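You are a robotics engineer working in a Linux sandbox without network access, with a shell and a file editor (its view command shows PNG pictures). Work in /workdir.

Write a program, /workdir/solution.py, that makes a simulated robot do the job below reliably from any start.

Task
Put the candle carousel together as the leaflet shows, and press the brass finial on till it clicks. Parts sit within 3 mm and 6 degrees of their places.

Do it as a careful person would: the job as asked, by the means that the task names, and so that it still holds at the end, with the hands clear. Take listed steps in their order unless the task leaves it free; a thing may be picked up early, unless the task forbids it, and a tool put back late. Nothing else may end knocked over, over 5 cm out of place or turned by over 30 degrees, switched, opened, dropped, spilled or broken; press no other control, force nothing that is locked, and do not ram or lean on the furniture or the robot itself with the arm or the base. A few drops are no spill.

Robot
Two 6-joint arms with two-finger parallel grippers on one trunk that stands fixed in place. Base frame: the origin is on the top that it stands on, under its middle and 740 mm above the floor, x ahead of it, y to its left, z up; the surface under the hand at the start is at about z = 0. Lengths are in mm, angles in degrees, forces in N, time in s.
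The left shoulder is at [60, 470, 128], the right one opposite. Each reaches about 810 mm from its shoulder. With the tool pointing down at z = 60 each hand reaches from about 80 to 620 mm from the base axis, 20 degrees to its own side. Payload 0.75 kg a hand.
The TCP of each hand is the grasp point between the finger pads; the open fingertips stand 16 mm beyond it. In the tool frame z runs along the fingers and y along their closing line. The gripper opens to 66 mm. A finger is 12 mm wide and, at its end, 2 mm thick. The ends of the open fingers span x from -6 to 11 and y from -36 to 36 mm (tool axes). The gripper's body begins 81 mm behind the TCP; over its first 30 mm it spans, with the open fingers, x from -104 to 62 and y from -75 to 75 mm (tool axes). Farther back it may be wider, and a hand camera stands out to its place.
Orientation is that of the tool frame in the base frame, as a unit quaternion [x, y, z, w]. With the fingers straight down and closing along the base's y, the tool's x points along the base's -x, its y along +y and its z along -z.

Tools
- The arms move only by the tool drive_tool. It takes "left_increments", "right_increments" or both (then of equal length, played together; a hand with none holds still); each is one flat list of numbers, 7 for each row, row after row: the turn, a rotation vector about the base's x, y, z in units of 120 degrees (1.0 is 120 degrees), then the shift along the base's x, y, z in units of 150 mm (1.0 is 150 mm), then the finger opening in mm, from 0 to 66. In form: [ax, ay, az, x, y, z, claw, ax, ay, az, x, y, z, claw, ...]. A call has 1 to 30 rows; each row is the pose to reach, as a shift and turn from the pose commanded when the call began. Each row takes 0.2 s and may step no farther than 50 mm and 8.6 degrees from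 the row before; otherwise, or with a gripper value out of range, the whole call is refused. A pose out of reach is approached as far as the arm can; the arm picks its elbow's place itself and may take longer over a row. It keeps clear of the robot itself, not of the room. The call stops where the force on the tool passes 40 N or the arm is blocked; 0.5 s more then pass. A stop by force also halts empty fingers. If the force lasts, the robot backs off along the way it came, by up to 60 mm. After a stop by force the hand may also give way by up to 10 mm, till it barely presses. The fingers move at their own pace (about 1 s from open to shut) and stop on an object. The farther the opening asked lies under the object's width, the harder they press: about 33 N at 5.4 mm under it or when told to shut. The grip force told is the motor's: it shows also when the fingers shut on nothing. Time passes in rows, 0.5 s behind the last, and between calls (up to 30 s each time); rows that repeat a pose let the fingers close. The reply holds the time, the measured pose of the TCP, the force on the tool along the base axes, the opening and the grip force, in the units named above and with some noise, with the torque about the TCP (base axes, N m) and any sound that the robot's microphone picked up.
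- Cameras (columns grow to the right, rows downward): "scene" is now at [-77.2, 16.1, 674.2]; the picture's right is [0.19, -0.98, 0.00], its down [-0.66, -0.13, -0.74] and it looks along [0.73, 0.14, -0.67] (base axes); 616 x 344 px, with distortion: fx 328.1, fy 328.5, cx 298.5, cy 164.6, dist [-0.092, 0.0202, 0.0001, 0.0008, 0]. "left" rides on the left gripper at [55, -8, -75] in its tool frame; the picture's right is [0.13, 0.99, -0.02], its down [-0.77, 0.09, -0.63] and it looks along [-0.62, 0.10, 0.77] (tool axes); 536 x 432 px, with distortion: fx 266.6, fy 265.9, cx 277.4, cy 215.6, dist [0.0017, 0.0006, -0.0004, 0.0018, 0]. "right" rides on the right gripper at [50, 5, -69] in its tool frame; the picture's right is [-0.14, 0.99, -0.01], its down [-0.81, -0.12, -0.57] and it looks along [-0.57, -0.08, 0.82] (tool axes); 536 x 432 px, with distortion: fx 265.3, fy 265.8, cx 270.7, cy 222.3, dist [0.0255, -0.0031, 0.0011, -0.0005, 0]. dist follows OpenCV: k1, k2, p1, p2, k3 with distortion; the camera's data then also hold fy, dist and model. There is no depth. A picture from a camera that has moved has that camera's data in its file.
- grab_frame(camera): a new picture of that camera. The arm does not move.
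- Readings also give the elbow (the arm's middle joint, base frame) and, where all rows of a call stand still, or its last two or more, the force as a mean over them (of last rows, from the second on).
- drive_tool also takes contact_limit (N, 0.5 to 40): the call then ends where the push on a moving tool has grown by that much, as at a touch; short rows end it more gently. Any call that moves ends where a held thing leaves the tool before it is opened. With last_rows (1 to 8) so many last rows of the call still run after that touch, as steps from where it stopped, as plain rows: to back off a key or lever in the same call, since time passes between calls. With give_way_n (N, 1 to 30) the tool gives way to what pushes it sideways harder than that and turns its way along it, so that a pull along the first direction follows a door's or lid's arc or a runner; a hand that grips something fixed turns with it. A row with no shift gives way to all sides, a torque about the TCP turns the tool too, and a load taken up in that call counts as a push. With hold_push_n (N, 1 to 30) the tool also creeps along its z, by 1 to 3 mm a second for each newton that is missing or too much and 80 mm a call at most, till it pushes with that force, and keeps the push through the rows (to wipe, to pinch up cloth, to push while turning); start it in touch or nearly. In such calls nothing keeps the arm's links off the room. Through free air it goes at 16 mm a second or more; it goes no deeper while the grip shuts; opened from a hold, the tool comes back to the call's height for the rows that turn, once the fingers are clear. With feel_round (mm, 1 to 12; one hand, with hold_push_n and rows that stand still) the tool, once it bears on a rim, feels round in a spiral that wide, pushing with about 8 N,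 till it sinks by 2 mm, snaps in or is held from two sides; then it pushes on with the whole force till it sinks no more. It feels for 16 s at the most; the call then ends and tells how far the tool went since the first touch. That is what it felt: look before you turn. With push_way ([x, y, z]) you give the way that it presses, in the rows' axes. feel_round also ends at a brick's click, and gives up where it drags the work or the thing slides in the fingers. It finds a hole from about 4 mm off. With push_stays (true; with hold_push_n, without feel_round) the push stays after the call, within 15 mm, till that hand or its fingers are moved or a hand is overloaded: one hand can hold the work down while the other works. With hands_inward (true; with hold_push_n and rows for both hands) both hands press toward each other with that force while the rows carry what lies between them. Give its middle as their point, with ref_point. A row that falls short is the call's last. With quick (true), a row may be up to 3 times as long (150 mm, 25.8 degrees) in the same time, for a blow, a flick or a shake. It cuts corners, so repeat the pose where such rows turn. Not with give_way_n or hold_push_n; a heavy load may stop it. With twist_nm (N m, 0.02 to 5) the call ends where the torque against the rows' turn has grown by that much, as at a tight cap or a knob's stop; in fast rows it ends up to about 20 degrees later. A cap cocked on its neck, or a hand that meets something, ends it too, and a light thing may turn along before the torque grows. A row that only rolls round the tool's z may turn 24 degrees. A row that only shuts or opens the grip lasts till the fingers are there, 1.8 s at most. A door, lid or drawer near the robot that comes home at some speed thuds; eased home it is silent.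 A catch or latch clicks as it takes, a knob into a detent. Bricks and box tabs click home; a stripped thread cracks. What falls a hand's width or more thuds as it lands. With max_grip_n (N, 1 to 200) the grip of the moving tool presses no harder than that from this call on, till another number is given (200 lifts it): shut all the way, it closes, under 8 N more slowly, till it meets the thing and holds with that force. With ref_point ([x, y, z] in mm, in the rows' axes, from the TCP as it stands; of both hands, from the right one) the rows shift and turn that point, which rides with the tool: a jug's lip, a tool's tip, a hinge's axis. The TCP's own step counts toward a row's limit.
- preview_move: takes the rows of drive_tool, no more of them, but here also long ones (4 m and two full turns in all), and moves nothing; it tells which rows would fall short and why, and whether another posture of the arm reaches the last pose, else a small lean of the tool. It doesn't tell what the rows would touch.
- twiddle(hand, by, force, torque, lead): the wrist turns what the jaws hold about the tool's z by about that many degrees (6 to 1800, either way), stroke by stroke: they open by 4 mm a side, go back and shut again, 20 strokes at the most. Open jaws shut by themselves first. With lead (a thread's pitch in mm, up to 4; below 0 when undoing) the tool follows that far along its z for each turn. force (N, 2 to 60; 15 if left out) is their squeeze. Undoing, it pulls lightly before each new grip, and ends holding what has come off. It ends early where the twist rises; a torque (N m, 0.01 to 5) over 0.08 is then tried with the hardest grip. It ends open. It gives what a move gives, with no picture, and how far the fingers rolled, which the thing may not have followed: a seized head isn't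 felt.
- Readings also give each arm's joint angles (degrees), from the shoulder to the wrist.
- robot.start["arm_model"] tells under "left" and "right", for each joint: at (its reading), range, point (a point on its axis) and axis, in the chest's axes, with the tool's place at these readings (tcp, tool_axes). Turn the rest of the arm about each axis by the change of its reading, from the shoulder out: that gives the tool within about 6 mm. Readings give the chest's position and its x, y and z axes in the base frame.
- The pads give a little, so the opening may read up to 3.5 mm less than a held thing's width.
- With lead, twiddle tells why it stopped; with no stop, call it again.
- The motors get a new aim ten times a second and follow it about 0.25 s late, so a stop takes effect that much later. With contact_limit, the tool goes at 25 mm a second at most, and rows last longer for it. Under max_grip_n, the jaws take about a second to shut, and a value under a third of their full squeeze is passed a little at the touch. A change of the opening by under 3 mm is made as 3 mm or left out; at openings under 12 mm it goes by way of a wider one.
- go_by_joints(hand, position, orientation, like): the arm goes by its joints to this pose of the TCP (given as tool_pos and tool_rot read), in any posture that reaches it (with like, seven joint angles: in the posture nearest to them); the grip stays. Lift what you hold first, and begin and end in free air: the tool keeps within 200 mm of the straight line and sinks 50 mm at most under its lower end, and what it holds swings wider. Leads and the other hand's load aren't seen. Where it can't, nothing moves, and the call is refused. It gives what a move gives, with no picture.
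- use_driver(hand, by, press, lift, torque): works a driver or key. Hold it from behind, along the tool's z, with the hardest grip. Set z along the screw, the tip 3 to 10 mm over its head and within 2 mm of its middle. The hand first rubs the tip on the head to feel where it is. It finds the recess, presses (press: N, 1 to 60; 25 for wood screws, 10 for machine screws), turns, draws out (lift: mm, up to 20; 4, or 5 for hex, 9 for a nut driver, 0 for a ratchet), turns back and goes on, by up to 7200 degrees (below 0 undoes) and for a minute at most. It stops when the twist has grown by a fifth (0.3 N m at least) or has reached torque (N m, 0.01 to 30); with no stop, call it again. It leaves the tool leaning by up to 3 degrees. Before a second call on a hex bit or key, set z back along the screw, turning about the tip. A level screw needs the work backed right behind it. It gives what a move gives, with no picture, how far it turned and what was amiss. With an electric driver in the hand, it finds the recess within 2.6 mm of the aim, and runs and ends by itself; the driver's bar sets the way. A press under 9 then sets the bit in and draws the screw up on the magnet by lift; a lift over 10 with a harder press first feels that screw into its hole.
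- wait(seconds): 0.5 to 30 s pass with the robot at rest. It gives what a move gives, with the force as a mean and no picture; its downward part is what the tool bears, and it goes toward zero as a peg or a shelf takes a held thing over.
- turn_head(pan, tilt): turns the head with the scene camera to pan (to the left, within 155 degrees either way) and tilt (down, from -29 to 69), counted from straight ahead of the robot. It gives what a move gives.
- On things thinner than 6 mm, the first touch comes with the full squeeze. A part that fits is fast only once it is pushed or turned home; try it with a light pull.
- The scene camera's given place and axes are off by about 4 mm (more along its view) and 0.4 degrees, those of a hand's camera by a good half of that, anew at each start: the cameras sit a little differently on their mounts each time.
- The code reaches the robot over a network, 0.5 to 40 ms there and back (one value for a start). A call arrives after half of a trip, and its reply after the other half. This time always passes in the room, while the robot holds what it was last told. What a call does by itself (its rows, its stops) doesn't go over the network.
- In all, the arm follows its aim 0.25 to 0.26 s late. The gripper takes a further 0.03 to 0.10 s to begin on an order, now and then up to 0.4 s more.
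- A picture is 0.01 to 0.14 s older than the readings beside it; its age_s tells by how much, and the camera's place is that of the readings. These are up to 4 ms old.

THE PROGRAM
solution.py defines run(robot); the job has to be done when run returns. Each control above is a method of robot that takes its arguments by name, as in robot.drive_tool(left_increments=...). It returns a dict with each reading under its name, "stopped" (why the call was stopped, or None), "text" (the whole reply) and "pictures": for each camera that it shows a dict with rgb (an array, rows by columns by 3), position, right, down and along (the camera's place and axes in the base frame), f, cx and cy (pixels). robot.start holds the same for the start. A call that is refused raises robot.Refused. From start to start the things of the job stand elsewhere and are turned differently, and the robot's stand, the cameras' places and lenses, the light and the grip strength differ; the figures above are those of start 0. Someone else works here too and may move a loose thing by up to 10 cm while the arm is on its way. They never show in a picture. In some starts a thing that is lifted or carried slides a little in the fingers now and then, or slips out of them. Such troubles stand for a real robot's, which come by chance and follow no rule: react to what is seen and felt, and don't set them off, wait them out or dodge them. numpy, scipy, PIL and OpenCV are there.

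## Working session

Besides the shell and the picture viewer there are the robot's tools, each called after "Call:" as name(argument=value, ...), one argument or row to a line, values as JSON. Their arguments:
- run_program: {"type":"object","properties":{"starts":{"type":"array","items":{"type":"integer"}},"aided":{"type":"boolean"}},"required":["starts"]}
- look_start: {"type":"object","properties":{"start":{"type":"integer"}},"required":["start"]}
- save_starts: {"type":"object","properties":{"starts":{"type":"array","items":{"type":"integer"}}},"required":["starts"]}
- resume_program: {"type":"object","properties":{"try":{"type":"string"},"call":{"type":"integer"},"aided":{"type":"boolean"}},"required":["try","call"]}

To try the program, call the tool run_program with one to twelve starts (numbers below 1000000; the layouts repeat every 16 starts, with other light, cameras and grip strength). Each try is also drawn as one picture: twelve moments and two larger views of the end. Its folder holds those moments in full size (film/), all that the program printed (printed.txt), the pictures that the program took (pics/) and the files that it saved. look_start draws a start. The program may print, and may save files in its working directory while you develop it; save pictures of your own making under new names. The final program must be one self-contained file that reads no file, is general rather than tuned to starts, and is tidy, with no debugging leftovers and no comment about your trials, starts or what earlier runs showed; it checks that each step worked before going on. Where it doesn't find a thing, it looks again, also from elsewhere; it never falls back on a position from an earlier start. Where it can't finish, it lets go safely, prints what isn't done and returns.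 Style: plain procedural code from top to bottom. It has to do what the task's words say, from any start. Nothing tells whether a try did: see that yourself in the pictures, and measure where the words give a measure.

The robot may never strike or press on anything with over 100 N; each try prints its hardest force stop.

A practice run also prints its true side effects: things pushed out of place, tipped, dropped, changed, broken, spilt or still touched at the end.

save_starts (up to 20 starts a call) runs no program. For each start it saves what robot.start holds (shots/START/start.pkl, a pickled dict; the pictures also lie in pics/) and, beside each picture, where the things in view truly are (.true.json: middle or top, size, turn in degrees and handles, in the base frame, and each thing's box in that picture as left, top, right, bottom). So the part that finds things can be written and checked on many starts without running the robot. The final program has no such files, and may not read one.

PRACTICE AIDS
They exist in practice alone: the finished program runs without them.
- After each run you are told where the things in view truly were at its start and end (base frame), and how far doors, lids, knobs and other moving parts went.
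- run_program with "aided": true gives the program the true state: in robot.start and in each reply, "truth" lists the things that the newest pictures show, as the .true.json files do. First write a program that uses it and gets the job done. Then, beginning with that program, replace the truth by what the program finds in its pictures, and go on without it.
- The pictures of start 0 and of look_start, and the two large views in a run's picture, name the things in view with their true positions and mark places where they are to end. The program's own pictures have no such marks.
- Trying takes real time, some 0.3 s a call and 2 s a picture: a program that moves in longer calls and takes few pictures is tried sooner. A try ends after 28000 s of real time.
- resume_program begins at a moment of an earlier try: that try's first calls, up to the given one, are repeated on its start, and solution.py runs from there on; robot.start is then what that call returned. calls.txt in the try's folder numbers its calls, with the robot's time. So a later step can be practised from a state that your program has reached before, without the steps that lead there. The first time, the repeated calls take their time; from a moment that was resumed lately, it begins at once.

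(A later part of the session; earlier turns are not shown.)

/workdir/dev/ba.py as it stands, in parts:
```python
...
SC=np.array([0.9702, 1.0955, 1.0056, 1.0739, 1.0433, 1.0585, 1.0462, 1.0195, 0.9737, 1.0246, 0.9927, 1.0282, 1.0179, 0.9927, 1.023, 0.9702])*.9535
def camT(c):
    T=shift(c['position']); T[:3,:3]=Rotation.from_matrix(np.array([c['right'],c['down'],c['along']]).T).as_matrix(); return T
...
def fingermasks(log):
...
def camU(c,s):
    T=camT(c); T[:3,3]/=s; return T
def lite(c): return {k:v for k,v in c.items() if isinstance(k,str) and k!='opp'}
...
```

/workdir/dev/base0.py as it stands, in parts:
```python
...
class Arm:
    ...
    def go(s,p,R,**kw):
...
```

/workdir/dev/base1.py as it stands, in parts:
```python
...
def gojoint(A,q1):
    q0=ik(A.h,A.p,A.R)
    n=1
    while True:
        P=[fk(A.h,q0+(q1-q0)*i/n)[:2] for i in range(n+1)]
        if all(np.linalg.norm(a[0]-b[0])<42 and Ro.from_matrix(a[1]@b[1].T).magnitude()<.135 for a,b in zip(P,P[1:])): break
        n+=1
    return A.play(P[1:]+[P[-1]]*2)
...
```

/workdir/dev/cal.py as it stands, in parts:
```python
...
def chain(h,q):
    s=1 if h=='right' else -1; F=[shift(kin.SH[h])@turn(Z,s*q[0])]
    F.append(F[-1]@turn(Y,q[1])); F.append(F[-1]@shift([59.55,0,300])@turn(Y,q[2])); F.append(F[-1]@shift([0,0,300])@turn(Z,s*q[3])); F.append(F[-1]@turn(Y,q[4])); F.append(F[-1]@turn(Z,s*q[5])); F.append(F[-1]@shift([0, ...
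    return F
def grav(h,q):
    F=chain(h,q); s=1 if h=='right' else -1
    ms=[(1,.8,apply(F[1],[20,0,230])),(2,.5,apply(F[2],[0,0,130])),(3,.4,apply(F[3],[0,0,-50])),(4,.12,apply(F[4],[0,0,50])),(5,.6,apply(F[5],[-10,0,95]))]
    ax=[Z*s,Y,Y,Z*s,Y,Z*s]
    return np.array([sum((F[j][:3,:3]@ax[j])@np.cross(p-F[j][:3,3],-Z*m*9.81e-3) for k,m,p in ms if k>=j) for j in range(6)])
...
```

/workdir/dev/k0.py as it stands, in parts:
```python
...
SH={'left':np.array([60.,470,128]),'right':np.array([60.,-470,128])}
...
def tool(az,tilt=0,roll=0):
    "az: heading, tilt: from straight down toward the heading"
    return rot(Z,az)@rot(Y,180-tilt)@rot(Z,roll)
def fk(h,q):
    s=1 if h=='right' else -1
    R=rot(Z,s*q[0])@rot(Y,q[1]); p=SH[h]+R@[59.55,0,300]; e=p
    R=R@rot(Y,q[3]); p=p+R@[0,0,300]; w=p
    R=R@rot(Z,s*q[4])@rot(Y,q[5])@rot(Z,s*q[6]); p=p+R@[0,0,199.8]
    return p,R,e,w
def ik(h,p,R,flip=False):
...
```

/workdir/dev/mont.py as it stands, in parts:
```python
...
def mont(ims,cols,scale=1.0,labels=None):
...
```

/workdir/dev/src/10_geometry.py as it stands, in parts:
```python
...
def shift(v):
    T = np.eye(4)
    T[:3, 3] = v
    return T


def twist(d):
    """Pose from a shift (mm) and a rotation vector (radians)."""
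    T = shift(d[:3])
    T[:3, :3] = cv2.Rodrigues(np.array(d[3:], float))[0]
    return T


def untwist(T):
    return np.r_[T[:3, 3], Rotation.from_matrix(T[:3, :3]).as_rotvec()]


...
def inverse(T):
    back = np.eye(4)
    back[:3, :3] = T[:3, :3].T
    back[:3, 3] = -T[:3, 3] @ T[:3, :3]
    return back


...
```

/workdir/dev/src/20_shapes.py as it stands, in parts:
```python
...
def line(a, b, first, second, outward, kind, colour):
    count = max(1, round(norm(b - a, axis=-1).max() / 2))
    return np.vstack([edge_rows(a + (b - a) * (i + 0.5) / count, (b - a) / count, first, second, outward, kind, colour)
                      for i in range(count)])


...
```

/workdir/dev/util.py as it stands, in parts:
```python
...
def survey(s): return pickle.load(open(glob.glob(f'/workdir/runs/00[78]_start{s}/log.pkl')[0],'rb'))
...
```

```bash
cd /workdir && cat dev/k0.py dev/base0.py dev/base1.py dev/cal.py dev/util.py dev/mont.py
```

```text
import numpy as np
from scipy.spatial.transform import Rotation as Ro
SH={'left':np.array([60.,470,128]),'right':np.array([60.,-470,128])}
def rot(ax,deg): 
    return Ro.from_rotvec(np.array(ax,float)*np.radians(deg)).as_matrix()
X,Y,Z=np.eye(3)
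def tool(az,tilt=0,roll=0):
    "az: heading, tilt: from straight down toward the heading"
    return rot(Z,az)@rot(Y,180-tilt)@rot(Z,roll)
def fk(h,q):
    s=1 if h=='right' else -1
    R=rot(Z,s*q[0])@rot(Y,q[1]); p=SH[h]+R@[59.55,0,300]; e=p
    R=R@rot(Y,q[3]); p=p+R@[0,0,300]; w=p
    R=R@rot(Z,s*q[4])@rot(Y,q[5])@rot(Z,s*q[6]); p=p+R@[0,0,199.8]
    return p,R,e,w
def ik(h,p,R,flip=False):
    s=1 if h=='right' else -1
    w=np.array(p)-R[:,2]*199.8-SH[h]
    a=np.degrees(np.arctan2(w[1],w[0])); r=np.hypot(w[0],w[1]); d=np.hypot(r,w[2])
    L1=np.hypot(59.55,300); off=np.degrees(np.arctan2(59.55,300))
    c=(d*d-L1*L1-300**2)/(2*L1*300)
    if abs(c)>1: return None
    b=np.arccos(c)
    q2=np.degrees(np.arctan2(r,w[2])-np.arctan2(300*np.sin(b),L1+300*c))-off
    q4=np.degrees(b)+off
    M=(rot(Z,a)@rot(Y,q2+q4)).T@R
    q5,q6,q7=Ro.from_matrix(M).as_euler('ZYZ',degrees=True)
    if flip: q5,q6,q7=(q5+360)%360-180,-q6,(q7+360)%360-180
    return np.array([s*a,q2,0,q4,s*q5,q6,s*q7])
VERB=False

class Arm:
    def __init__(s,robot,h):
        s.robot=robot; s.h=h; s.r=robot.start
        s.p=np.array(robot.start[h+'_tool_pos'],float); s.R=Ro.from_quat(robot.start[h+'_tool_rot']).as_matrix(); s.claw=66
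    def play(s,poses,**kw):
        while poses:
            part,poses=poses[:30],poses[30:]
            rows=[]
            for p,R in part: rows+=list(Ro.from_matrix(R@s.R.T).as_rotvec(degrees=True)/120)+list((p-s.p)/150)+[s.claw]
            s.r=r=s.robot.drive_tool(**{s.h+'_increments':[float(v) for v in rows]},**kw)
            s.p,s.R=part[-1]
            pm=np.array(r[s.h+'_tool_pos']); Rm=Ro.from_quat(r[s.h+'_tool_rot']).as_matrix()
            ex=[l for l in r['text'].split('\n') if not l.startswith(('left_','right_','chest','head','t:')) and 'allow a turn' not in l]
            if VERB or ex or r["stopped"]: print(s.h,'t',r['t'],'cmd',s.p.round(1),'err',(pm-s.p).round(1),Ro.from_matrix(Rm@s.R.T).as_rotvec(degrees=True).round(1),'F',r.get(s.h+'_mean force',r[s.h+'_contact_force']),'gap',r[s.h+'_finger_gap'],r['stopped'],ex)
        return r
    def go(s,p,R,**kw):
        p=np.array(p,float)
        if ik(s.h,p,R) is None: print('UNREACH',p); return
        rv=Ro.from_matrix(R@s.R.T).as_rotvec()
        w0=s.p-s.R[:,2]*200; w1=p-R[:,2]*200
        n=int(max((np.linalg.norm(w1-w0)+200*np.linalg.norm(rv))/40,np.degrees(np.linalg.norm(rv))/8))+1
        P=[]
        for i in list(range(1,n+1))+[n,n]:
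            Ri=Ro.from_rotvec(rv*i/n).as_matrix()@s.R
            P.append((w0+(w1-w0)*i/n+Ri[:,2]*200,Ri))
        return s.play(P,**kw)
    def shot(s): return s.robot.grab_frame(camera=s.h)['pictures'][s.h]

LIM=np.array([[-175,175],[-104,70],[-1e3,1e3],[14,178],[-175,175],[-105,126],[-175,175]],float)
def margin(q): return -999 if q is None else np.minimum(q-LIM[:,0],LIM[:,1]-q).min()
def mount(st,h):
    c=st['pictures'][h]; Rt=Ro.from_quat(st[h+'_tool_rot']).as_matrix()
    return Rt.T@(np.array(c['position'])-st[h+'_tool_pos']), Rt.T@np.array([c['right'],c['down'],c['along']]).T
def campose(st,h,pos,target,minz=40):
    t,M=mount(st,h); a=np.array(target,float)-pos; a/=np.linalg.norm(a)
    r=np.cross(a,Z+1e-3*X); r/=np.linalg.norm(r); C=np.array([r,np.cross(a,r),a]).T
    best=None
    for roll in range(0,360,5):
        R=Ro.from_matrix(C@rot(Z,roll)@M.T).as_matrix(); p=np.array(pos)-R@t; q=ik(h,p,R)
        low=min((p+R@v)[2] for v in ([0,36,16],[0,-36,16],[-104,30,-81],[-104,-30,-81],[62,75,-81],[62,-75,-81],[0,0,-200]))
        if margin(q)<10 or low<minz or q[5]<15: continue
        sc=min(margin(q),25)-abs(q[4])*.1-abs(q[6])*.02
        if best is None or sc>best[0]: best=(sc,p,R,q)
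    return best
def gojoint(A,q1):
    q0=ik(A.h,A.p,A.R)
    n=1
    while True:
        P=[fk(A.h,q0+(q1-q0)*i/n)[:2] for i in range(n+1)]
        if all(np.linalg.norm(a[0]-b[0])<42 and Ro.from_matrix(a[1]@b[1].T).magnitude()<.135 for a,b in zip(P,P[1:])): break
        n+=1
    return A.play(P[1:]+[P[-1]]*2)
def view(A,pos,target,minz=40):
    b=campose(A.robot.start,A.h,pos,target,minz)
    if b is None: print('no view',pos,target); return
    gojoint(A,b[3]); return A.shot()
def orbit(A,t,d,az,el,minz=40):
    return view(A,np.array(t)-d*np.array([np.cos(np.radians(az))*np.cos(np.radians(el)),np.sin(np.radians(az))*np.cos(np.radians(el)),-np.sin(np.radians(el))]),t,minz)
from ba import *
import kin
from scipy.optimize import least_squares
np.set_printoptions(precision=2,suppress=True,linewidth=160)
par,obs=pickle.load(open('/workdir/tmp/base2.pkl','rb'))
def chain(h,q):
    s=1 if h=='right' else -1; F=[shift(kin.SH[h])@turn(Z,s*q[0])]
    F.append(F[-1]@turn(Y,q[1])); F.append(F[-1]@shift([59.55,0,300])@turn(Y,q[2])); F.append(F[-1]@shift([0,0,300])@turn(Z,s*q[3])); F.append(F[-1]@turn(Y,q[4])); F.append(F[-1]@turn(Z,s*q[5])); F.append(F[-1]@shift([0,0,199.8]))
    return F
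def grav(h,q):
    F=chain(h,q); s=1 if h=='right' else -1
    ms=[(1,.8,apply(F[1],[20,0,230])),(2,.5,apply(F[2],[0,0,130])),(3,.4,apply(F[3],[0,0,-50])),(4,.12,apply(F[4],[0,0,50])),(5,.6,apply(F[5],[-10,0,95]))]
    ax=[Z*s,Y,Y,Z*s,Y,Z*s]
    return np.array([sum((F[j][:3,:3]@ax[j])@np.cross(p-F[j][:3,3],-Z*m*9.81e-3) for k,m,p in ms if k>=j) for j in range(6)])
if __name__=='__main__':
  for s in (0,14,15):
    for h in ('left','right'):
        O=[o for o in obs if o['s']==s and o['h']==h and o['q']>.45]
        for o in O:
            r=o['r']; o['qq']=np.delete(r[h+'_joint angles'],2); o['g']=grav(h,o['qq'])
            Tt=shift(r[h+'_tool_pos']); Tt[:3,:3]=Rotation.from_quat(r[h+'_tool_rot']).as_matrix(); o['Tt']=Tt
        M=twist(np.mean([untwist(inverse(o['Tt'])@camT(o['c'])) for o in O],0))
        for o in O:
            Tt=camT(o['c'])@inverse(M); o['qq']=np.delete(kin.ik(h,Tt[:3,3],Tt[:3,:3]),2); o['lag']=np.delete(kin.ik(h,*o['cmd']),2)-o['qq']
        if s==0 and h=='left':
            for o in O[:16]: print(o['qq'].round(),o['g'],o['lag'])
        B0=camU(O[0]['c'],SC[s])@O[0]['T0']; B0[:3,3]*=SC[s]; B0[2,3]+=2.8
        for mode in (0,2,3):
            def res(x,raw=False):
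                out=[]
                for o in O:
                    dq=x[:6]+(mode>0)*x[6:12]*o['g']+(mode>1)*x[12:18]*np.tanh(o['g']/.05)+(mode>2)*x[18:24]*o['lag']
                    T=o['T'].copy(); T[:3,3]*=SC[s]*(1+x[36]/100)
                    Mm=M@twist(x[24:30]*[1,1,1,DEG,DEG,DEG])
                    e=untwist(inverse(chain(h,o['qq']+dq)[-1])@B0@twist(x[30:36]*[1,1,1,DEG,DEG,DEG])@inverse(T)@inverse(Mm)); out.append(e*[1,1,1,1/DEG,1/DEG,1/DEG])
                if raw: return np.array(out)
                return np.r_[(np.array(out)/[.5,.5,.5,.2,.2,.2]).ravel(),x/np.r_[[3]*6,[2]*6,[1]*6,[1]*6,[2.5]*3,[.3]*3,.4,.4,.4,.01,.01,.4,.2]]
            x=np.zeros(37)
            for it in range(3):
                r=res(x); J=np.array([(res(x+e*1e-3)-r)*1e3 for e in np.eye(37)]).T; w=np.ones(len(r))
                for k in range(8):
                    d=-np.linalg.solve(J.T@(J*w[:,None]),J.T@(w*r)); w=1/(1+((r+J@d)/.7)**2); w[-37:]=1
                x=x+d
            print(s,h,mode,len(O),np.median(abs(res(x,1)),0)*1.5,np.percentile(abs(res(x,1)),92,axis=0))
            if mode==3: print('   off',x[:6],'comp',x[6:12],'back',x[12:18],'lag',x[18:24],'\n  mount',x[24:30],x[36:])
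import glob,pickle,numpy as np,cv2,sys
sys.path.insert(0,'/workdir/dev')
from mont import mont
def survey(s): return pickle.load(open(glob.glob(f'/workdir/runs/00[78]_start{s}/log.pkl')[0],'rb'))
def proj(c,P):
    R=np.array([c['right'],c['down'],c['along']]); Q=(P-c['position'])@R.T
    x,y=Q[...,0]/Q[...,2],Q[...,1]/Q[...,2]; k1,k2,p1,p2,k3=c['dist']; r=x*x+y*y; g=1+k1*r+k2*r*r
    uv=np.stack([c['f']*(x*g+2*p1*x*y+p2*(r+2*x*x))+c['cx'],c['fy']*(y*g+p1*(r+2*y*y)+2*p2*x*y)+c['cy']],-1)
    uv[(Q[...,2]<1)|(r>3)]=-100
    return uv
def warp(c,P):
    uv=proj(c,P).astype(np.float32); return cv2.remap(c['rgb'][...,::-1],uv[...,0],uv[...,1],cv2.INTER_CUBIC)
import sys,cv2,numpy as np
def mont(ims,cols,scale=1.0,labels=None):
    out=[]
    H=max(i.shape[0] for i in ims);W=max(i.shape[1] for i in ims)
    for k,i in enumerate(ims):
        if i.ndim==2: i=cv2.cvtColor(i,cv2.COLOR_GRAY2BGR)
        c=np.zeros((H,W,3),np.uint8);c[:i.shape[0],:i.shape[1]]=i
        c=cv2.resize(c,None,fx=scale,fy=scale,interpolation=cv2.INTER_CUBIC if scale>1 else cv2.INTER_AREA)
        if labels: cv2.putText(c,str(labels[k]),(3,14),0,0.5,(0,255,255),1)
        out.append(c)
    while len(out)%cols: out.append(np.zeros_like(out[0]))
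    return np.vstack([np.hstack(out[r:r+cols]) for r in range(0,len(out),cols)])
if __name__=='__main__':
    o,cols,s=sys.argv[1],int(sys.argv[2]),float(sys.argv[3])
    fs=sys.argv[4:]
    cv2.imwrite(o,mont([cv2.imread(f) for f in fs],cols,s,[f[-28:] for f in fs]))
```

View /workdir/start0/pics/000_scene.png

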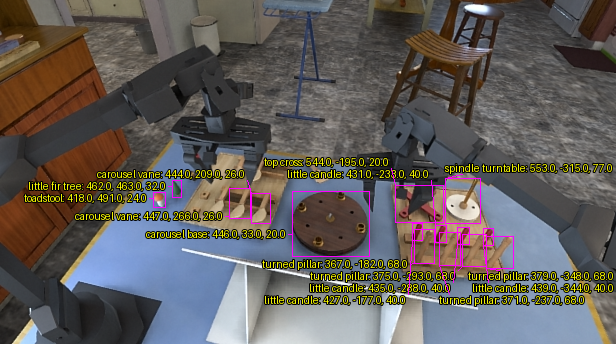

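```bash
cd /workdir && cat > tmp/v.py <<'E'
import sys; sys.path.insert(0,'/workdir/dev')
from ba import *
L=pickle.load(open('runs/005_start0/log.pkl','rb'))
print([(i,e[0],e[1]) for i,e in enumerate(L)])
def m(ids,o): cv2.imwrite(o,mont([np.ascontiguousarray(L[i][2]['rgb'][::-1,::-1,::-1]) for i in ids],3,1.0,ids))
m([1,3,5,6,7,10],'tmp/a.png'); m([17,19,20,22,23,24],'tmp/b.png'); m([13,14,15,26,27,28],'tmp/c.png')
E
python tmp/v.py
```

```text
[(0, 'scene', 'scene'), (1, 'toad', 'left'), (2, 'toad', 'left'), (3, 'tree', 'left'), (4, 'tree', 'left'), (5, 'finial', 'left'), (6, 'vane', 'left'), (7, 'vane', 'left'), (8, 'vane', 'left'), (9, 'vane', 'left'), (10, 'loose', 'left'), (11, 'base', 'left'), (12, 'base', 'left'), (13, 'leaf', 'left'), (14, 'leaf', 'left'), (15, 'leaf', 'left'), (16, 'leaf', 'left'), (17, 'pillar', 'right'), (18, 'pillar', 'right'), (19, 'candle', 'right'), (20, 'cross', 'right'), (21, 'cross', 'right'), (22, 'spindle', 'right'), (23, 'spindle', 'right'), (24, 'spindle', 'right'), (25, 'base', 'right'), (26, 'leaf', 'right'), (27, 'leaf', 'right'), (28, 'leaf', 'right'), (29, 'leaf', 'right')]
```

View /workdir/tmp/a.png

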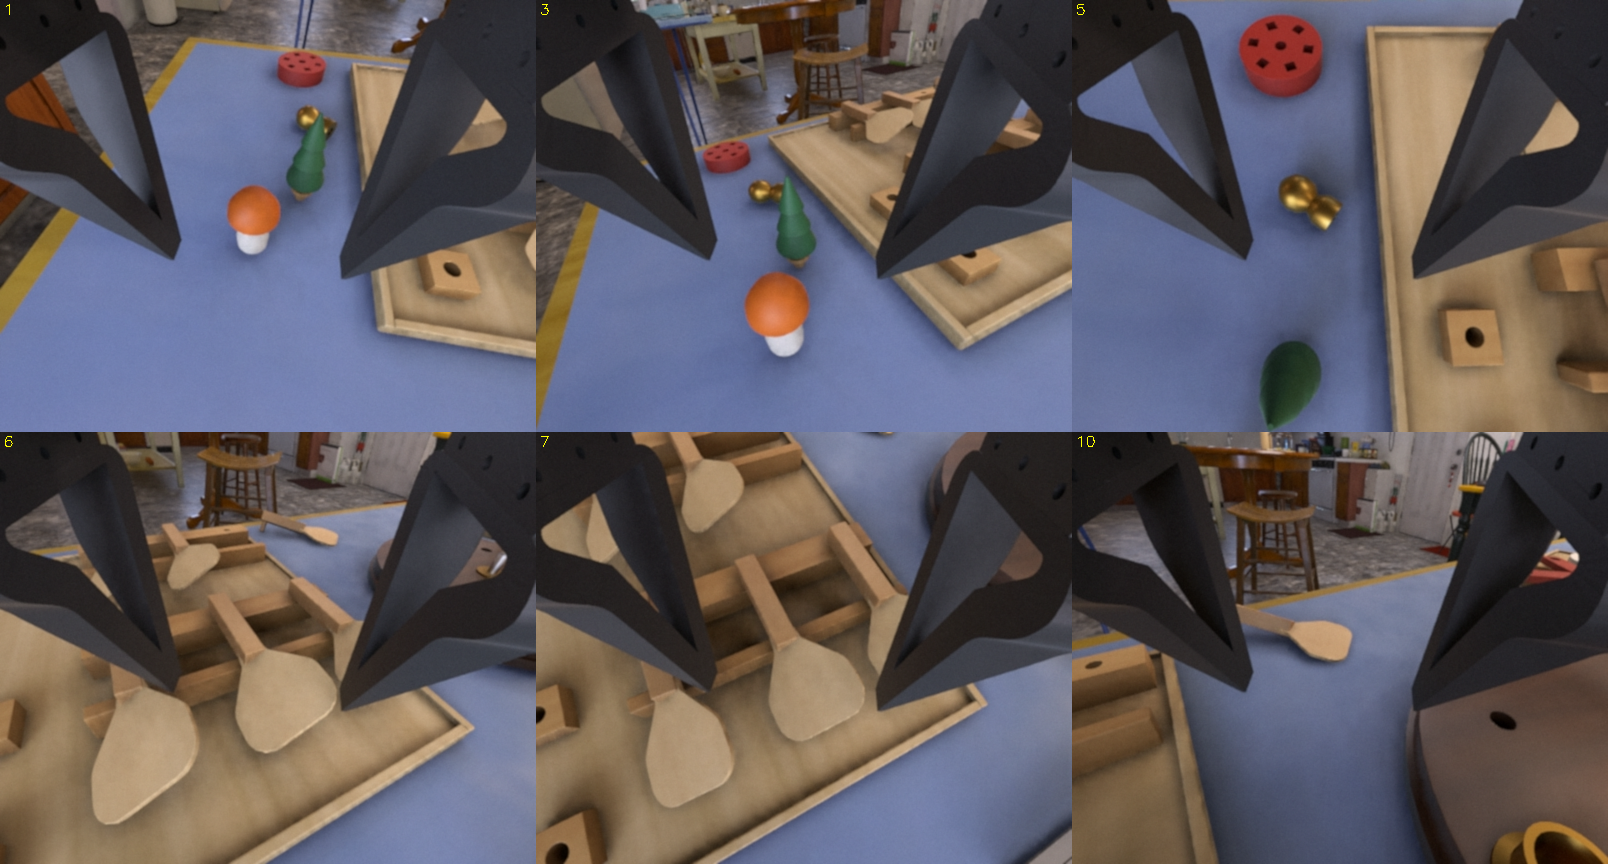

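View /workdir/tmp/b.png

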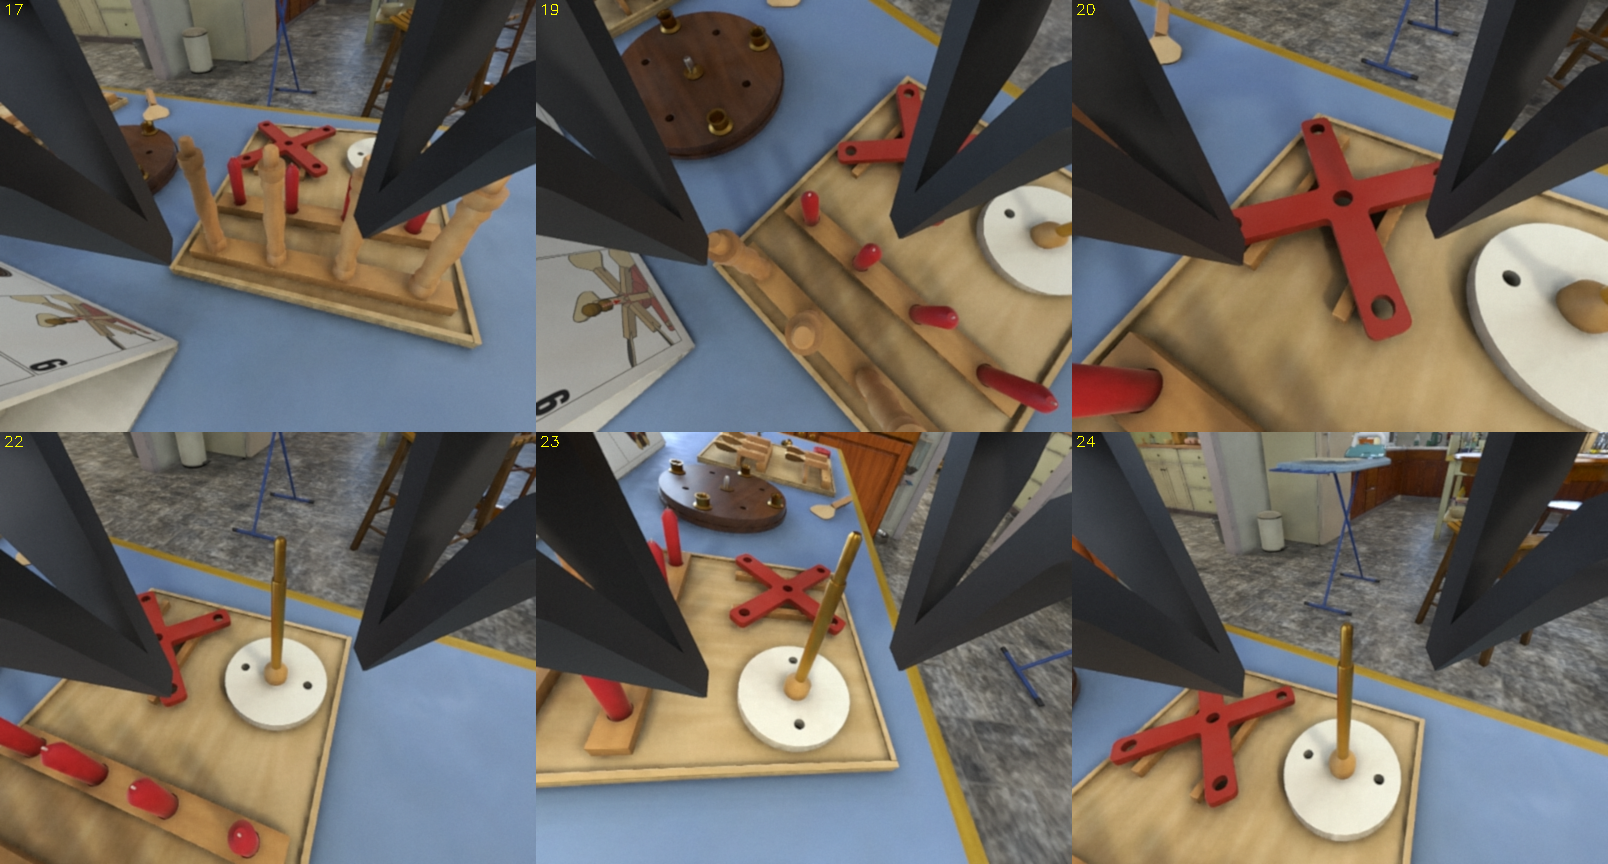

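View /workdir/tmp/c.png

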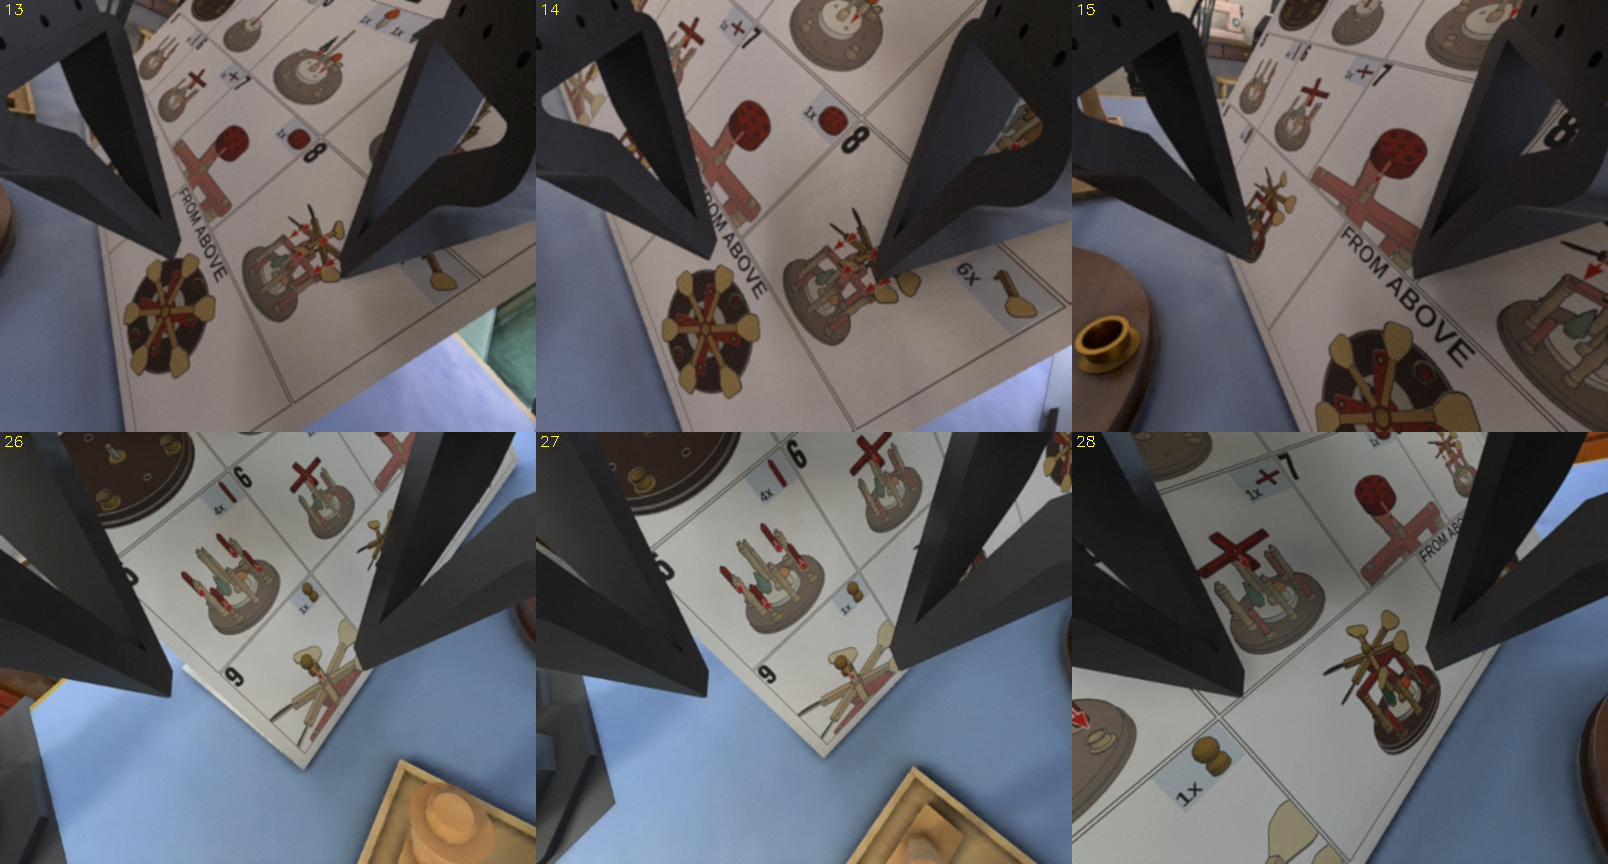

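```bash
cd /workdir && cat > dev/cal2.py <<'E'
from cal import *
import json
CAL={}
for s in (0,14,15):
    for h in ('left','right'):
        O=[o for o in obs if o['s']==s and o['h']==h and o['q']>.45]
        for o in O:
            r=o['r']; Tt=shift(r[h+'_tool_pos']); Tt[:3,:3]=Rotation.from_quat(r[h+'_tool_rot']).as_matrix(); o['Tt']=Tt
        M=twist(np.mean([untwist(inverse(o['Tt'])@camT(o['c'])) for o in O],0))
        for o in O:
            Tt=camT(o['c'])@inverse(M); o['qq']=np.delete(kin.ik(h,Tt[:3,3],Tt[:3,:3]),2); o['g']=grav(h,o['qq'])
        B0=camU(O[0]['c'],SC[s])@O[0]['T0']; B0[:3,3]*=SC[s]; B0[2,3]+=2.8
        def res(x,raw=False):
            out=[]
            for o in O:
                dq=x[:6]+x[6:12]*o['g']+x[12:18]*np.tanh(o['g']/.05)
                T=o['T'].copy(); T[:3,3]*=SC[s]*(1+x[36]/100)
                Mm=M@twist(x[24:30]*[1,1,1,DEG,DEG,DEG])
                e=untwist(inverse(chain(h,o['qq']+dq)[-1])@B0@twist(x[30:36]*[1,1,1,DEG,DEG,DEG])@inverse(T)@inverse(Mm)); out.append(e*[1,1,1,1/DEG,1/DEG,1/DEG])
            if raw: return np.array(out)
            return np.r_[(np.array(out)/[.5,.5,.5,.2,.2,.2]).ravel(),x/np.r_[[3]*6,[.5]*6,[.3]*6,[1]*6,[2.5]*3,[.3]*3,.4,.4,.4,.01,.01,.4,.2]]
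        x=np.zeros(37)
        for it in range(3):
            r=res(x); J=np.array([(res(x+e*1e-3)-r)*1e3 for e in np.eye(37)]).T; w=np.ones(len(r))
            for k in range(8):
                d=-np.linalg.solve(J.T@(J*w[:,None]),J.T@(w*r)); w=1/(1+((r+J@d)/.7)**2); w[-37:]=1
            x=x+d
        CAL[s,h]=(M,x); print(s,h,x[:6],x[6:12],x[12:18],x[24:30])
def fix(s,h,c):
    M,x=CAL[s,h]; Tt=camT(c)@inverse(M); q=np.delete(kin.ik(h,Tt[:3,3],Tt[:3,:3]),2); g=grav(h,q)
    Tt=chain(h,q+x[:6]+x[6:12]*g+x[12:18]*np.tanh(g/.05))[-1]
    return Tt@M@twist(x[24:30]*[1,1,1,DEG,DEG,DEG]),Tt
V=[]
for s in (0,14,15):
    logs=[('s',survey(s)['log']),('c',pickle.load(open(f'/workdir/runs/009_start{s}/log.pkl','rb')))]
    if s==0: logs.append(('u',pickle.load(open('/workdir/runs/005_start0/log.pkl','rb'))))
    for tag,L in logs:
        if isinstance(L,dict): L=L['log']
        L=[e for e in L if e[2] is not None]
        try: fingermasks(L)
        except Exception as ex: print('mask',ex)
        for i,e in enumerate(L):
            if e[1]=='scene' or e[0]=='step': continue
            c=lite(e[2]); c['W'],c['tool']=fix(s,e[1],c); c.update(s=s,h=e[1],name=e[0],id=f'{s}{tag}{i}',r={k:v for k,v in e[3].items() if k!='pictures'} if len(e)>3 else None); V.append(c)
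pickle.dump((CAL,V),open('/workdir/tmp/views.pkl','wb')); print(len(V))
print(json.load(open('/workdir/shots/0/pics/000_scene.true.json')))
E
cd dev && python cal2.py; ls ../shots/0/pics
```

```text
0 left [-0.42 -0.68  0.37  1.79 -1.3  -0.78] [ 0.    0.05  0.03 -0.03 -0.12 -0.02] [ 0.   -0.01  0.    0.01 -0.05 -0.16] [-1.67 -0.52 -3.88 -0.21  0.08  0.1 ]
0 right [ 0.03  0.19 -0.09 -0.28  0.24 -3.54] [ 0.   -0.01 -0.03 -0.01  0.06  0.01] [ 0.    0.   -0.   -0.    0.    0.04] [ 2.72 -0.15  2.72  0.2   0.17  0.04]
14 left [-0.18  1.15 -0.42 -0.93  2.41 -3.21] [ 0.   -0.05 -0.17 -0.01  0.39  0.02] [ 0.    0.01 -0.   -0.01 -0.07  0.11] [-1.5  -1.61 -3.77 -0.04 -0.19 -0.07]
14 right [-1.56 -0.62  0.27  3.9   0.9   0.79] [ 0.    0.03 -0.02  0.06 -0.13 -0.02] [ 0.   -0.01  0.   -0.02  0.   -0.16] [ 0.93 -0.02 -5.07 -0.06  0.21  0.14]
15 left [-1.29 -0.33 -0.05  3.49  0.18  0.73] [ 0.    0.02  0.04 -0.03 -0.27 -0.01] [ 0.   -0.   -0.   -0.    0.04 -0.07] [-2.28 -0.24  0.88 -0.37  0.09  0.09]
15 right [-0.43 -0.84  1.21  1.78 -0.34 -1.32] [ 0.    0.03 -0.2   0.12 -0.24 -0.04] [ 0.   -0.01  0.01  0.01 -0.07 -0.3 ] [ 2.25 -2.76 -0.34 -0.22 -0.02 -0.07]
251
{'time_s': 0.0, 'things': [{'name': 'carousel base', 'centre': [446.0, 33.0, 20.0], 'size': [194.0, 194.0, 41.0], 'yaw': 76.0, 'tilt': 0, 'foot_top_z': [0.0, 40.0], 'box': [292, 191, 369, 256]}, {'name': 'turned pillar', 'centre': [379.0, -348.0, 68.0], 'size': [16.0, 16.0, 119.0], 'yaw': 94.0, 'tilt': 0, 'foot_top_z': [8.0, 128.0], 'box': [486, 236, 513, 268]}, {'name': 'little candle', 'centre': [439.0, -344.0, 40.0], 'size': [13.0, 13.0, 66.0], 'yaw': 94.0, 'tilt': 0, 'foot_top_z': [7.0, 73.0], 'box': [483, 228, 493, 245]}, {'name': 'turned pillar', 'centre': [375.0, -293.0, 68.0], 'size': [16.0, 16.0, 119.0], 'yaw': 94.0, 'tilt':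 0, 'foot_top_z': [8.0, 128.0], 'box': [462, 234, 486, 266]}, {'name': 'little candle', 'centre': [435.0, -288.0, 40.0], 'size': [13.0, 13.0, 66.0], 'yaw': 94.0, 'tilt': 0, 'foot_top_z': [7.0, 73.0], 'box': [457, 227, 469, 244]}, {'name': 'turned pillar', 'centre': [371.0, -237.0, 68.0], 'size': [16.0, 16.0, 119.0], 'yaw': 94.0, 'tilt': 0, 'foot_top_z': [8.0, 128.0], 'box': [439, 232, 460, 265]}, {'name': 'little candle', 'centre': [431.0, -233.0, 40.0], 'size': [13.0, 13.0, 66.0], 'yaw': 94.0, 'tilt': 0, 'foot_top_z': [7.0, 73.0], 'box': [435, 225, 446, 242]}, {'name': 'turned pillar', 'centre': [367.0, -182.0, 68.0], 'size': [16.0, 16.0, 119.0], 'yaw': 94.0, 'tilt': 0, 'foot_top_z': [8.0, 128.0], 'box': [414, 229, 434, 263]}, {'name': 'little candle', 'centre': [427.0, -177.0, 40.0], 'size': [13.0, 13.0, 66.0], 'yaw': -101.0, 'tilt': 0, 'foot_top_z': [7.0, 73.0], 'box': [412, 223, 422, 240]}, {'name': 'spindle turntable', 'centre': [553.0, -315.0, 77.0], 'size': [87.0, 87.0, 141.0], 'yaw': 94.0, 'tilt': 0, 'foot_top_z': [7.0, 148.0], 'box': [445, 178, 480, 223]}, {'name': 'top cross', 'centre': [544.0, -195.0, 20.0], 'size': [118.0, 118.0, 7.0], 'yaw': 94.0, 'tilt': 0, 'foot_top_z': [16.0, 24.0], 'box': [395, 185, 443, 222]}, {'name': 'little fir tree', 'centre': [462.0, 463.0, 32.0], 'size': [23.0, 23.0, 65.0], 'yaw': 28.0, 'tilt': 0, 'foot_top_z': [0.0, 65.0], 'box': [172, 180, 181, 197]}, {'name': 'toadstool', 'centre': [418.0, 491.0, 24.0], 'size': [26.0, 26.0, 49.0], 'yaw': 0.0, 'tilt': 0, 'foot_top_z': [0.0, 49.0], 'box': [153, 192, 165, 207]}, {'name': 'vane hub', 'centre': [637.0, 465.0, 7.0], 'size': [49.0, 49.0, 15.0], 'yaw': -41.0, 'tilt': 0, 'foot_top_z': [0.0, 15.0]}, {'name': 'carousel vane', 'centre': [444.0, 209.0, 26.0], 'size': [97.0, 40.0, 31.0], 'yaw':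 177.0, 'tilt': 0, 'foot_top_z': [11.0, 42.0], 'box': [251, 193, 270, 223]}, {'name': 'carousel vane', 'centre': [447.0, 266.0, 26.0], 'size': [97.0, 40.0, 31.0], 'yaw': 177.0, 'tilt': 0, 'foot_top_z': [11.0, 42.0], 'box': [229, 188, 250, 218]}]}
000_left.json
000_left.png
000_left.true.json
000_right.json
000_right.png
000_right.true.json
000_scene.json
000_scene.png
000_scene.true.json
```

```bash
cd /workdir
cat > tmp/e1.py <<'E'

import pickle
def q7(q): return np.insert(q,2,0)
def run(robot):
    A={h:Arm(robot,h) for h in SH}
    log=[]
    def both(Q,name,n=1,hold=0):
        kw={}
        for h in SH:
            p,R=fk(h,q7(Q[h]))[:2]; a=A[h]
            row=np.r_[Ro.from_matrix(R@a.R.T).as_rotvec(degrees=True)/120,(p-a.p)/150]
            kw[h+'_increments']=[float(v) for i in range(1,n+1+hold) for v in np.r_[row*min(i/n,1),66]]; a.p,a.R=p,R
        r=robot.drive_tool(**kw); log.append((name,{h:Q[h].copy() for h in SH},{k:v for k,v in r.items() if k!='pictures'}))
    for k,(x,z,tilt,roll) in enumerate([(640,200,45,0),(450,200,5,30),(760,220,65,0)]):
        Q={}
        for h in SH:
            y=SH[h][1]*.8
            if k==0: A[h].go(A[h].p+[0,0,60],A[h].R)
            q=ik(h,[x,y,z],tool(20 if k==2 else 0,tilt,roll)); gojoint(A[h],q); Q[h]=np.delete(q,2)
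        both(Q,'start')
        for d in [.4]*12+[-.4]*14+[.4]*12+[.1]*6+[0]*3+[.05]*4+[-1]*6:
            Q={h:Q[h]+d for h in SH}; both(Q,'s%d'%k)
        r=robot.wait(seconds=10); log.append(('wait',Q,r))
    pickle.dump(log,open('log.pkl','wb'))
E
cat dev/k0.py dev/base0.py dev/base1.py tmp/e1.py > solution.py
```

```text
(no output)
```

Call:
run_program(
  starts=[0,14],
  aided=true,
)

```text
start 0: the program ran to its end; ended at 181 s after 185 calls; force stops 0; side effects: none; picture: runs/010_start0/film.png
truly, at the start (base frame, mm): carousel base middle [446.0, 33.0, 20.0], turned 76.0 degrees; turned pillar middle [379.0, -348.0, 68.0], turned 94.0 degrees; little candle middle [439.0, -344.0, 40.0], turned 94.0 degrees; turned pillar middle [375.0, -293.0, 68.0], turned 94.0 degrees; little candle middle [435.0, -288.0, 40.0], turned 94.0 degrees; turned pillar middle [371.0, -237.0, 68.0], turned 94.0 degrees; little candle middle [431.0, -233.0, 40.0], turned 94.0 degrees; turned pillar middle [367.0, -182.0, 68.0], turned 94.0 degrees; little candle middle [427.0, -177.0, 40.0], turned -101.0 degrees; spindle turntable middle [553.0, -315.0, 77.0], turned 94.0 degrees; top cross middle [544.0, -195.0, 20.0], turned 94.0 degrees; little fir tree middle [462.0, 463.0, 32.0], turned 28.0 degrees; toadstool middle [418.0, 491.0, 24.0], turned 0.0 degrees; vane hub middle [637.0, 465.0, 7.0], turned -41.0 degrees; carousel vane middle [444.0, 209.0, 26.0], turned 177.0 degrees; carousel vane middle [447.0, 266.0, 26.0], turned 177.0 degrees
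truly, at the end (base frame, mm): carousel base middle [446.0, 33.0, 20.0], turned 76.0 degrees; turned pillar middle [379.0, -348.0, 68.0], turned 94.0 degrees; little candle middle [439.0, -344.0, 40.0], turned 94.0 degrees; turned pillar middle [375.0, -293.0, 68.0], turned 94.0 degrees; little candle middle [435.0, -288.0, 40.0], turned 94.0 degrees; turned pillar middle [371.0, -237.0, 68.0], turned 94.0 degrees; little candle middle [431.0, -233.0, 40.0], turned 94.0 degrees; turned pillar middle [367.0, -182.0, 68.0], turned 94.0 degrees; little candle middle [427.0, -177.0, 40.0], turned -101.0 degrees; spindle turntable middle [553.0, -315.0, 77.0], turned 94.0 degrees; top cross middle [544.0, -195.0, 20.0], turned 94.0 degrees; little fir tree middle [462.0, 463.0, 32.0], turned 28.0 degrees; toadstool middle [418.0, 491.0, 24.0], turned 0.0 degrees; vane hub middle [637.0, 465.0, 7.0], turned -41.0 degrees; carousel vane middle [444.0, 209.0, 26.0], turned 177.0 degrees; carousel vane middle [447.0, 266.0, 26.0], turned 177.0 degrees

start 14: the program ran to its end; ended at 185 s after 184 calls; force stops 0; side effects: none; picture: runs/010_start14/film.png
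truly, at the start (base frame, mm): carousel base middle [429.0, 7.0, 16.0], turned 95.0 degrees; turned pillar middle [422.0, -358.0, 66.0], turned 94.0 degrees; little candle middle [485.0, -354.0, 37.0], turned 94.0 degrees; turned pillar middle [418.0, -300.0, 66.0], turned 94.0 degrees; little candle middle [481.0, -296.0, 37.0], turned 94.0 degrees; turned pillar middle [414.0, -241.0, 66.0], turned 94.0 degrees; little candle middle [477.0, -237.0, 37.0], turned 94.0 degrees; turned pillar middle [410.0, -183.0, 66.0], turned -15.0 degrees; little candle middle [451.0, -183.0, 37.0], turned -152.0 degrees; spindle turntable middle [605.0, -325.0, 76.0], turned 94.0 degrees; top cross middle [597.0, -198.0, 16.0], turned 94.0 degrees; toadstool middle [392.0, 372.0, 18.0], turned -75.0 degrees; vane hub middle [319.0, 457.0, 2.0], turned -171.0 degrees; carousel vane middle [428.0, 192.0, 22.0], turned -172.0 degrees; carousel vane middle [420.0, 252.0, 22.0], turned -172.0 degrees; carousel vane middle [411.0, 312.0, 22.0], turned -172.0 degrees
truly, at the end (base frame, mm): carousel base middle [429.0, 7.0, 16.0], turned 95.0 degrees; turned pillar middle [422.0, -358.0, 66.0], turned 94.0 degrees; little candle middle [485.0, -354.0, 37.0], turned 94.0 degrees; turned pillar middle [418.0, -300.0, 66.0], turned 94.0 degrees; little candle middle [481.0, -296.0, 37.0], turned 94.0 degrees; turned pillar middle [414.0, -241.0, 66.0], turned 94.0 degrees; little candle middle [477.0, -237.0, 37.0], turned 94.0 degrees; turned pillar middle [410.0, -183.0, 66.0], turned -15.0 degrees; little candle middle [451.0, -183.0, 37.0], turned -152.0 degrees; spindle turntable middle [608.0, -327.0, 76.0], turned 90.0 degrees; top cross middle [597.0, -198.0, 16.0],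 turned 94.0 degrees; little fir tree middle [563.0, 472.0, 28.0], turned 18.0 degrees; toadstool middle [392.0, 372.0, 18.0], turned -75.0 degrees; vane hub middle [319.0, 457.0, 2.0], turned -171.0 degrees; carousel vane middle [428.0, 192.0, 22.0], turned -172.0 degrees; carousel vane middle [420.0, 252.0, 22.0], turned -172.0 degrees
UNREACH [283.9 -60.2 312.6]
```

```bash
cd /workdir && cat > dev/plot.py <<'E'
import cv2,numpy as np
def plot(series,w=400,h=220,title='',yr=None):
    im=np.full((h,w,3),255,np.uint8); cols=[(0,0,0),(0,0,255),(255,0,0),(0,150,0),(200,0,200),(0,150,200)]
    xs=np.concatenate([s[0] for s in series]); ys=np.concatenate([s[1] for s in series]); x0,x1=xs.min(),xs.max()+1e-9; y0,y1=yr or (ys.min(),ys.max()+1e-9)
    f=lambda x,y:(int(35+(x-x0)/(x1-x0)*(w-45)),int(h-15-(y-y0)/(y1-y0)*(h-30)))
    for y in np.linspace(y0,y1,5): cv2.line(im,f(x0,y),f(x1,y),(220,220,220)); cv2.putText(im,'%.1f'%y,(0,f(x0,y)[1]),0,.35,(0,0,0))
    for x in np.linspace(x0,x1,5)[:-1]: cv2.putText(im,'%.1f'%x,(f(x,y0)[0],h-2),0,.35,(0,0,0))
    for k,s in enumerate(series):
        P=[f(x,y) for x,y in zip(s[0],s[1])]
        for p in P: cv2.circle(im,p,2,cols[k%6],-1)
        if len(s)<3: cv2.polylines(im,[np.array(P)],False,cols[k%6])
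    cv2.putText(im,title,(60,11),0,.4,(0,0,0)); return im
E
cat > tmp/v.py <<'E'
import sys; sys.path.insert(0,'/workdir/dev')
from ba import *; from plot import plot
ims=[]
for k in range(3):
  for j in range(6):
    S=[]
    for s in (0,14):
        L=pickle.load(open(f'runs/010_start{s}/log.pkl','rb'))
        for h in ('left','right'):
            E=[e for e in L if e[0]=='s%d'%k]; c=np.array([e[1][h] for e in E]); q=np.array([np.delete(e[2][h+'_joint angles'],2) for e in E])
            S.append((c[:,j]-c[0,j],q[:,j]-c[0,j]))
    ims.append(plot(S,270,260,f'pose{k} j{j} {c[0,j]:.0f}'))
cv2.imwrite('tmp/a.png',mont(ims,6))
print(L[5][2]['text'])
E
python tmp/v.py
```

```text
t: 12.7
left_tool_pos: [624.0, 358.7, 161.3]
left_tool_rot: [-0.006, 0.942, -0.017, 0.336]
left_contact_force: [0.1, -0.2, 3.1]
left_ft_torque: [-0.02, -0.02, 0.02]
left_finger_gap: 66.0
left_gripper_force: 0.1
left_joint angles: [13.6, 20.2, 0.0, 83.9, -11.4, 37.8, 20.9]
left_elbow: [215.2, 432.8, 389.0]
right_tool_pos: [625.3, -358.7, 164.6]
right_tool_rot: [0.004, 0.942, 0.02, 0.336]
right_contact_force: [2.5, -0.3, 0.8]
right_ft_torque: [-0.02, -0.18, 0.03]
right_finger_gap: 66.0
right_gripper_force: 0.0
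right_joint angles: [13.4, 20.2, 0.0, 83.2, -10.4, 38.3, 19.7]
right_elbow: [214.9, -433.0, 389.1]
left joints allow a turn about the tool's z of: [190.0, -150.0]
right joints allow a turn about the tool's z of: [150.0, -190.0]
chest position: [0.1, 0.0, 128.1]
chest axes: [[1.0, 0.0, 0.0], [0.0, 1.0, 0.0], [0.0, 0.0, 1.0]]
head pan, tilt: [4.7, 41.9]
```

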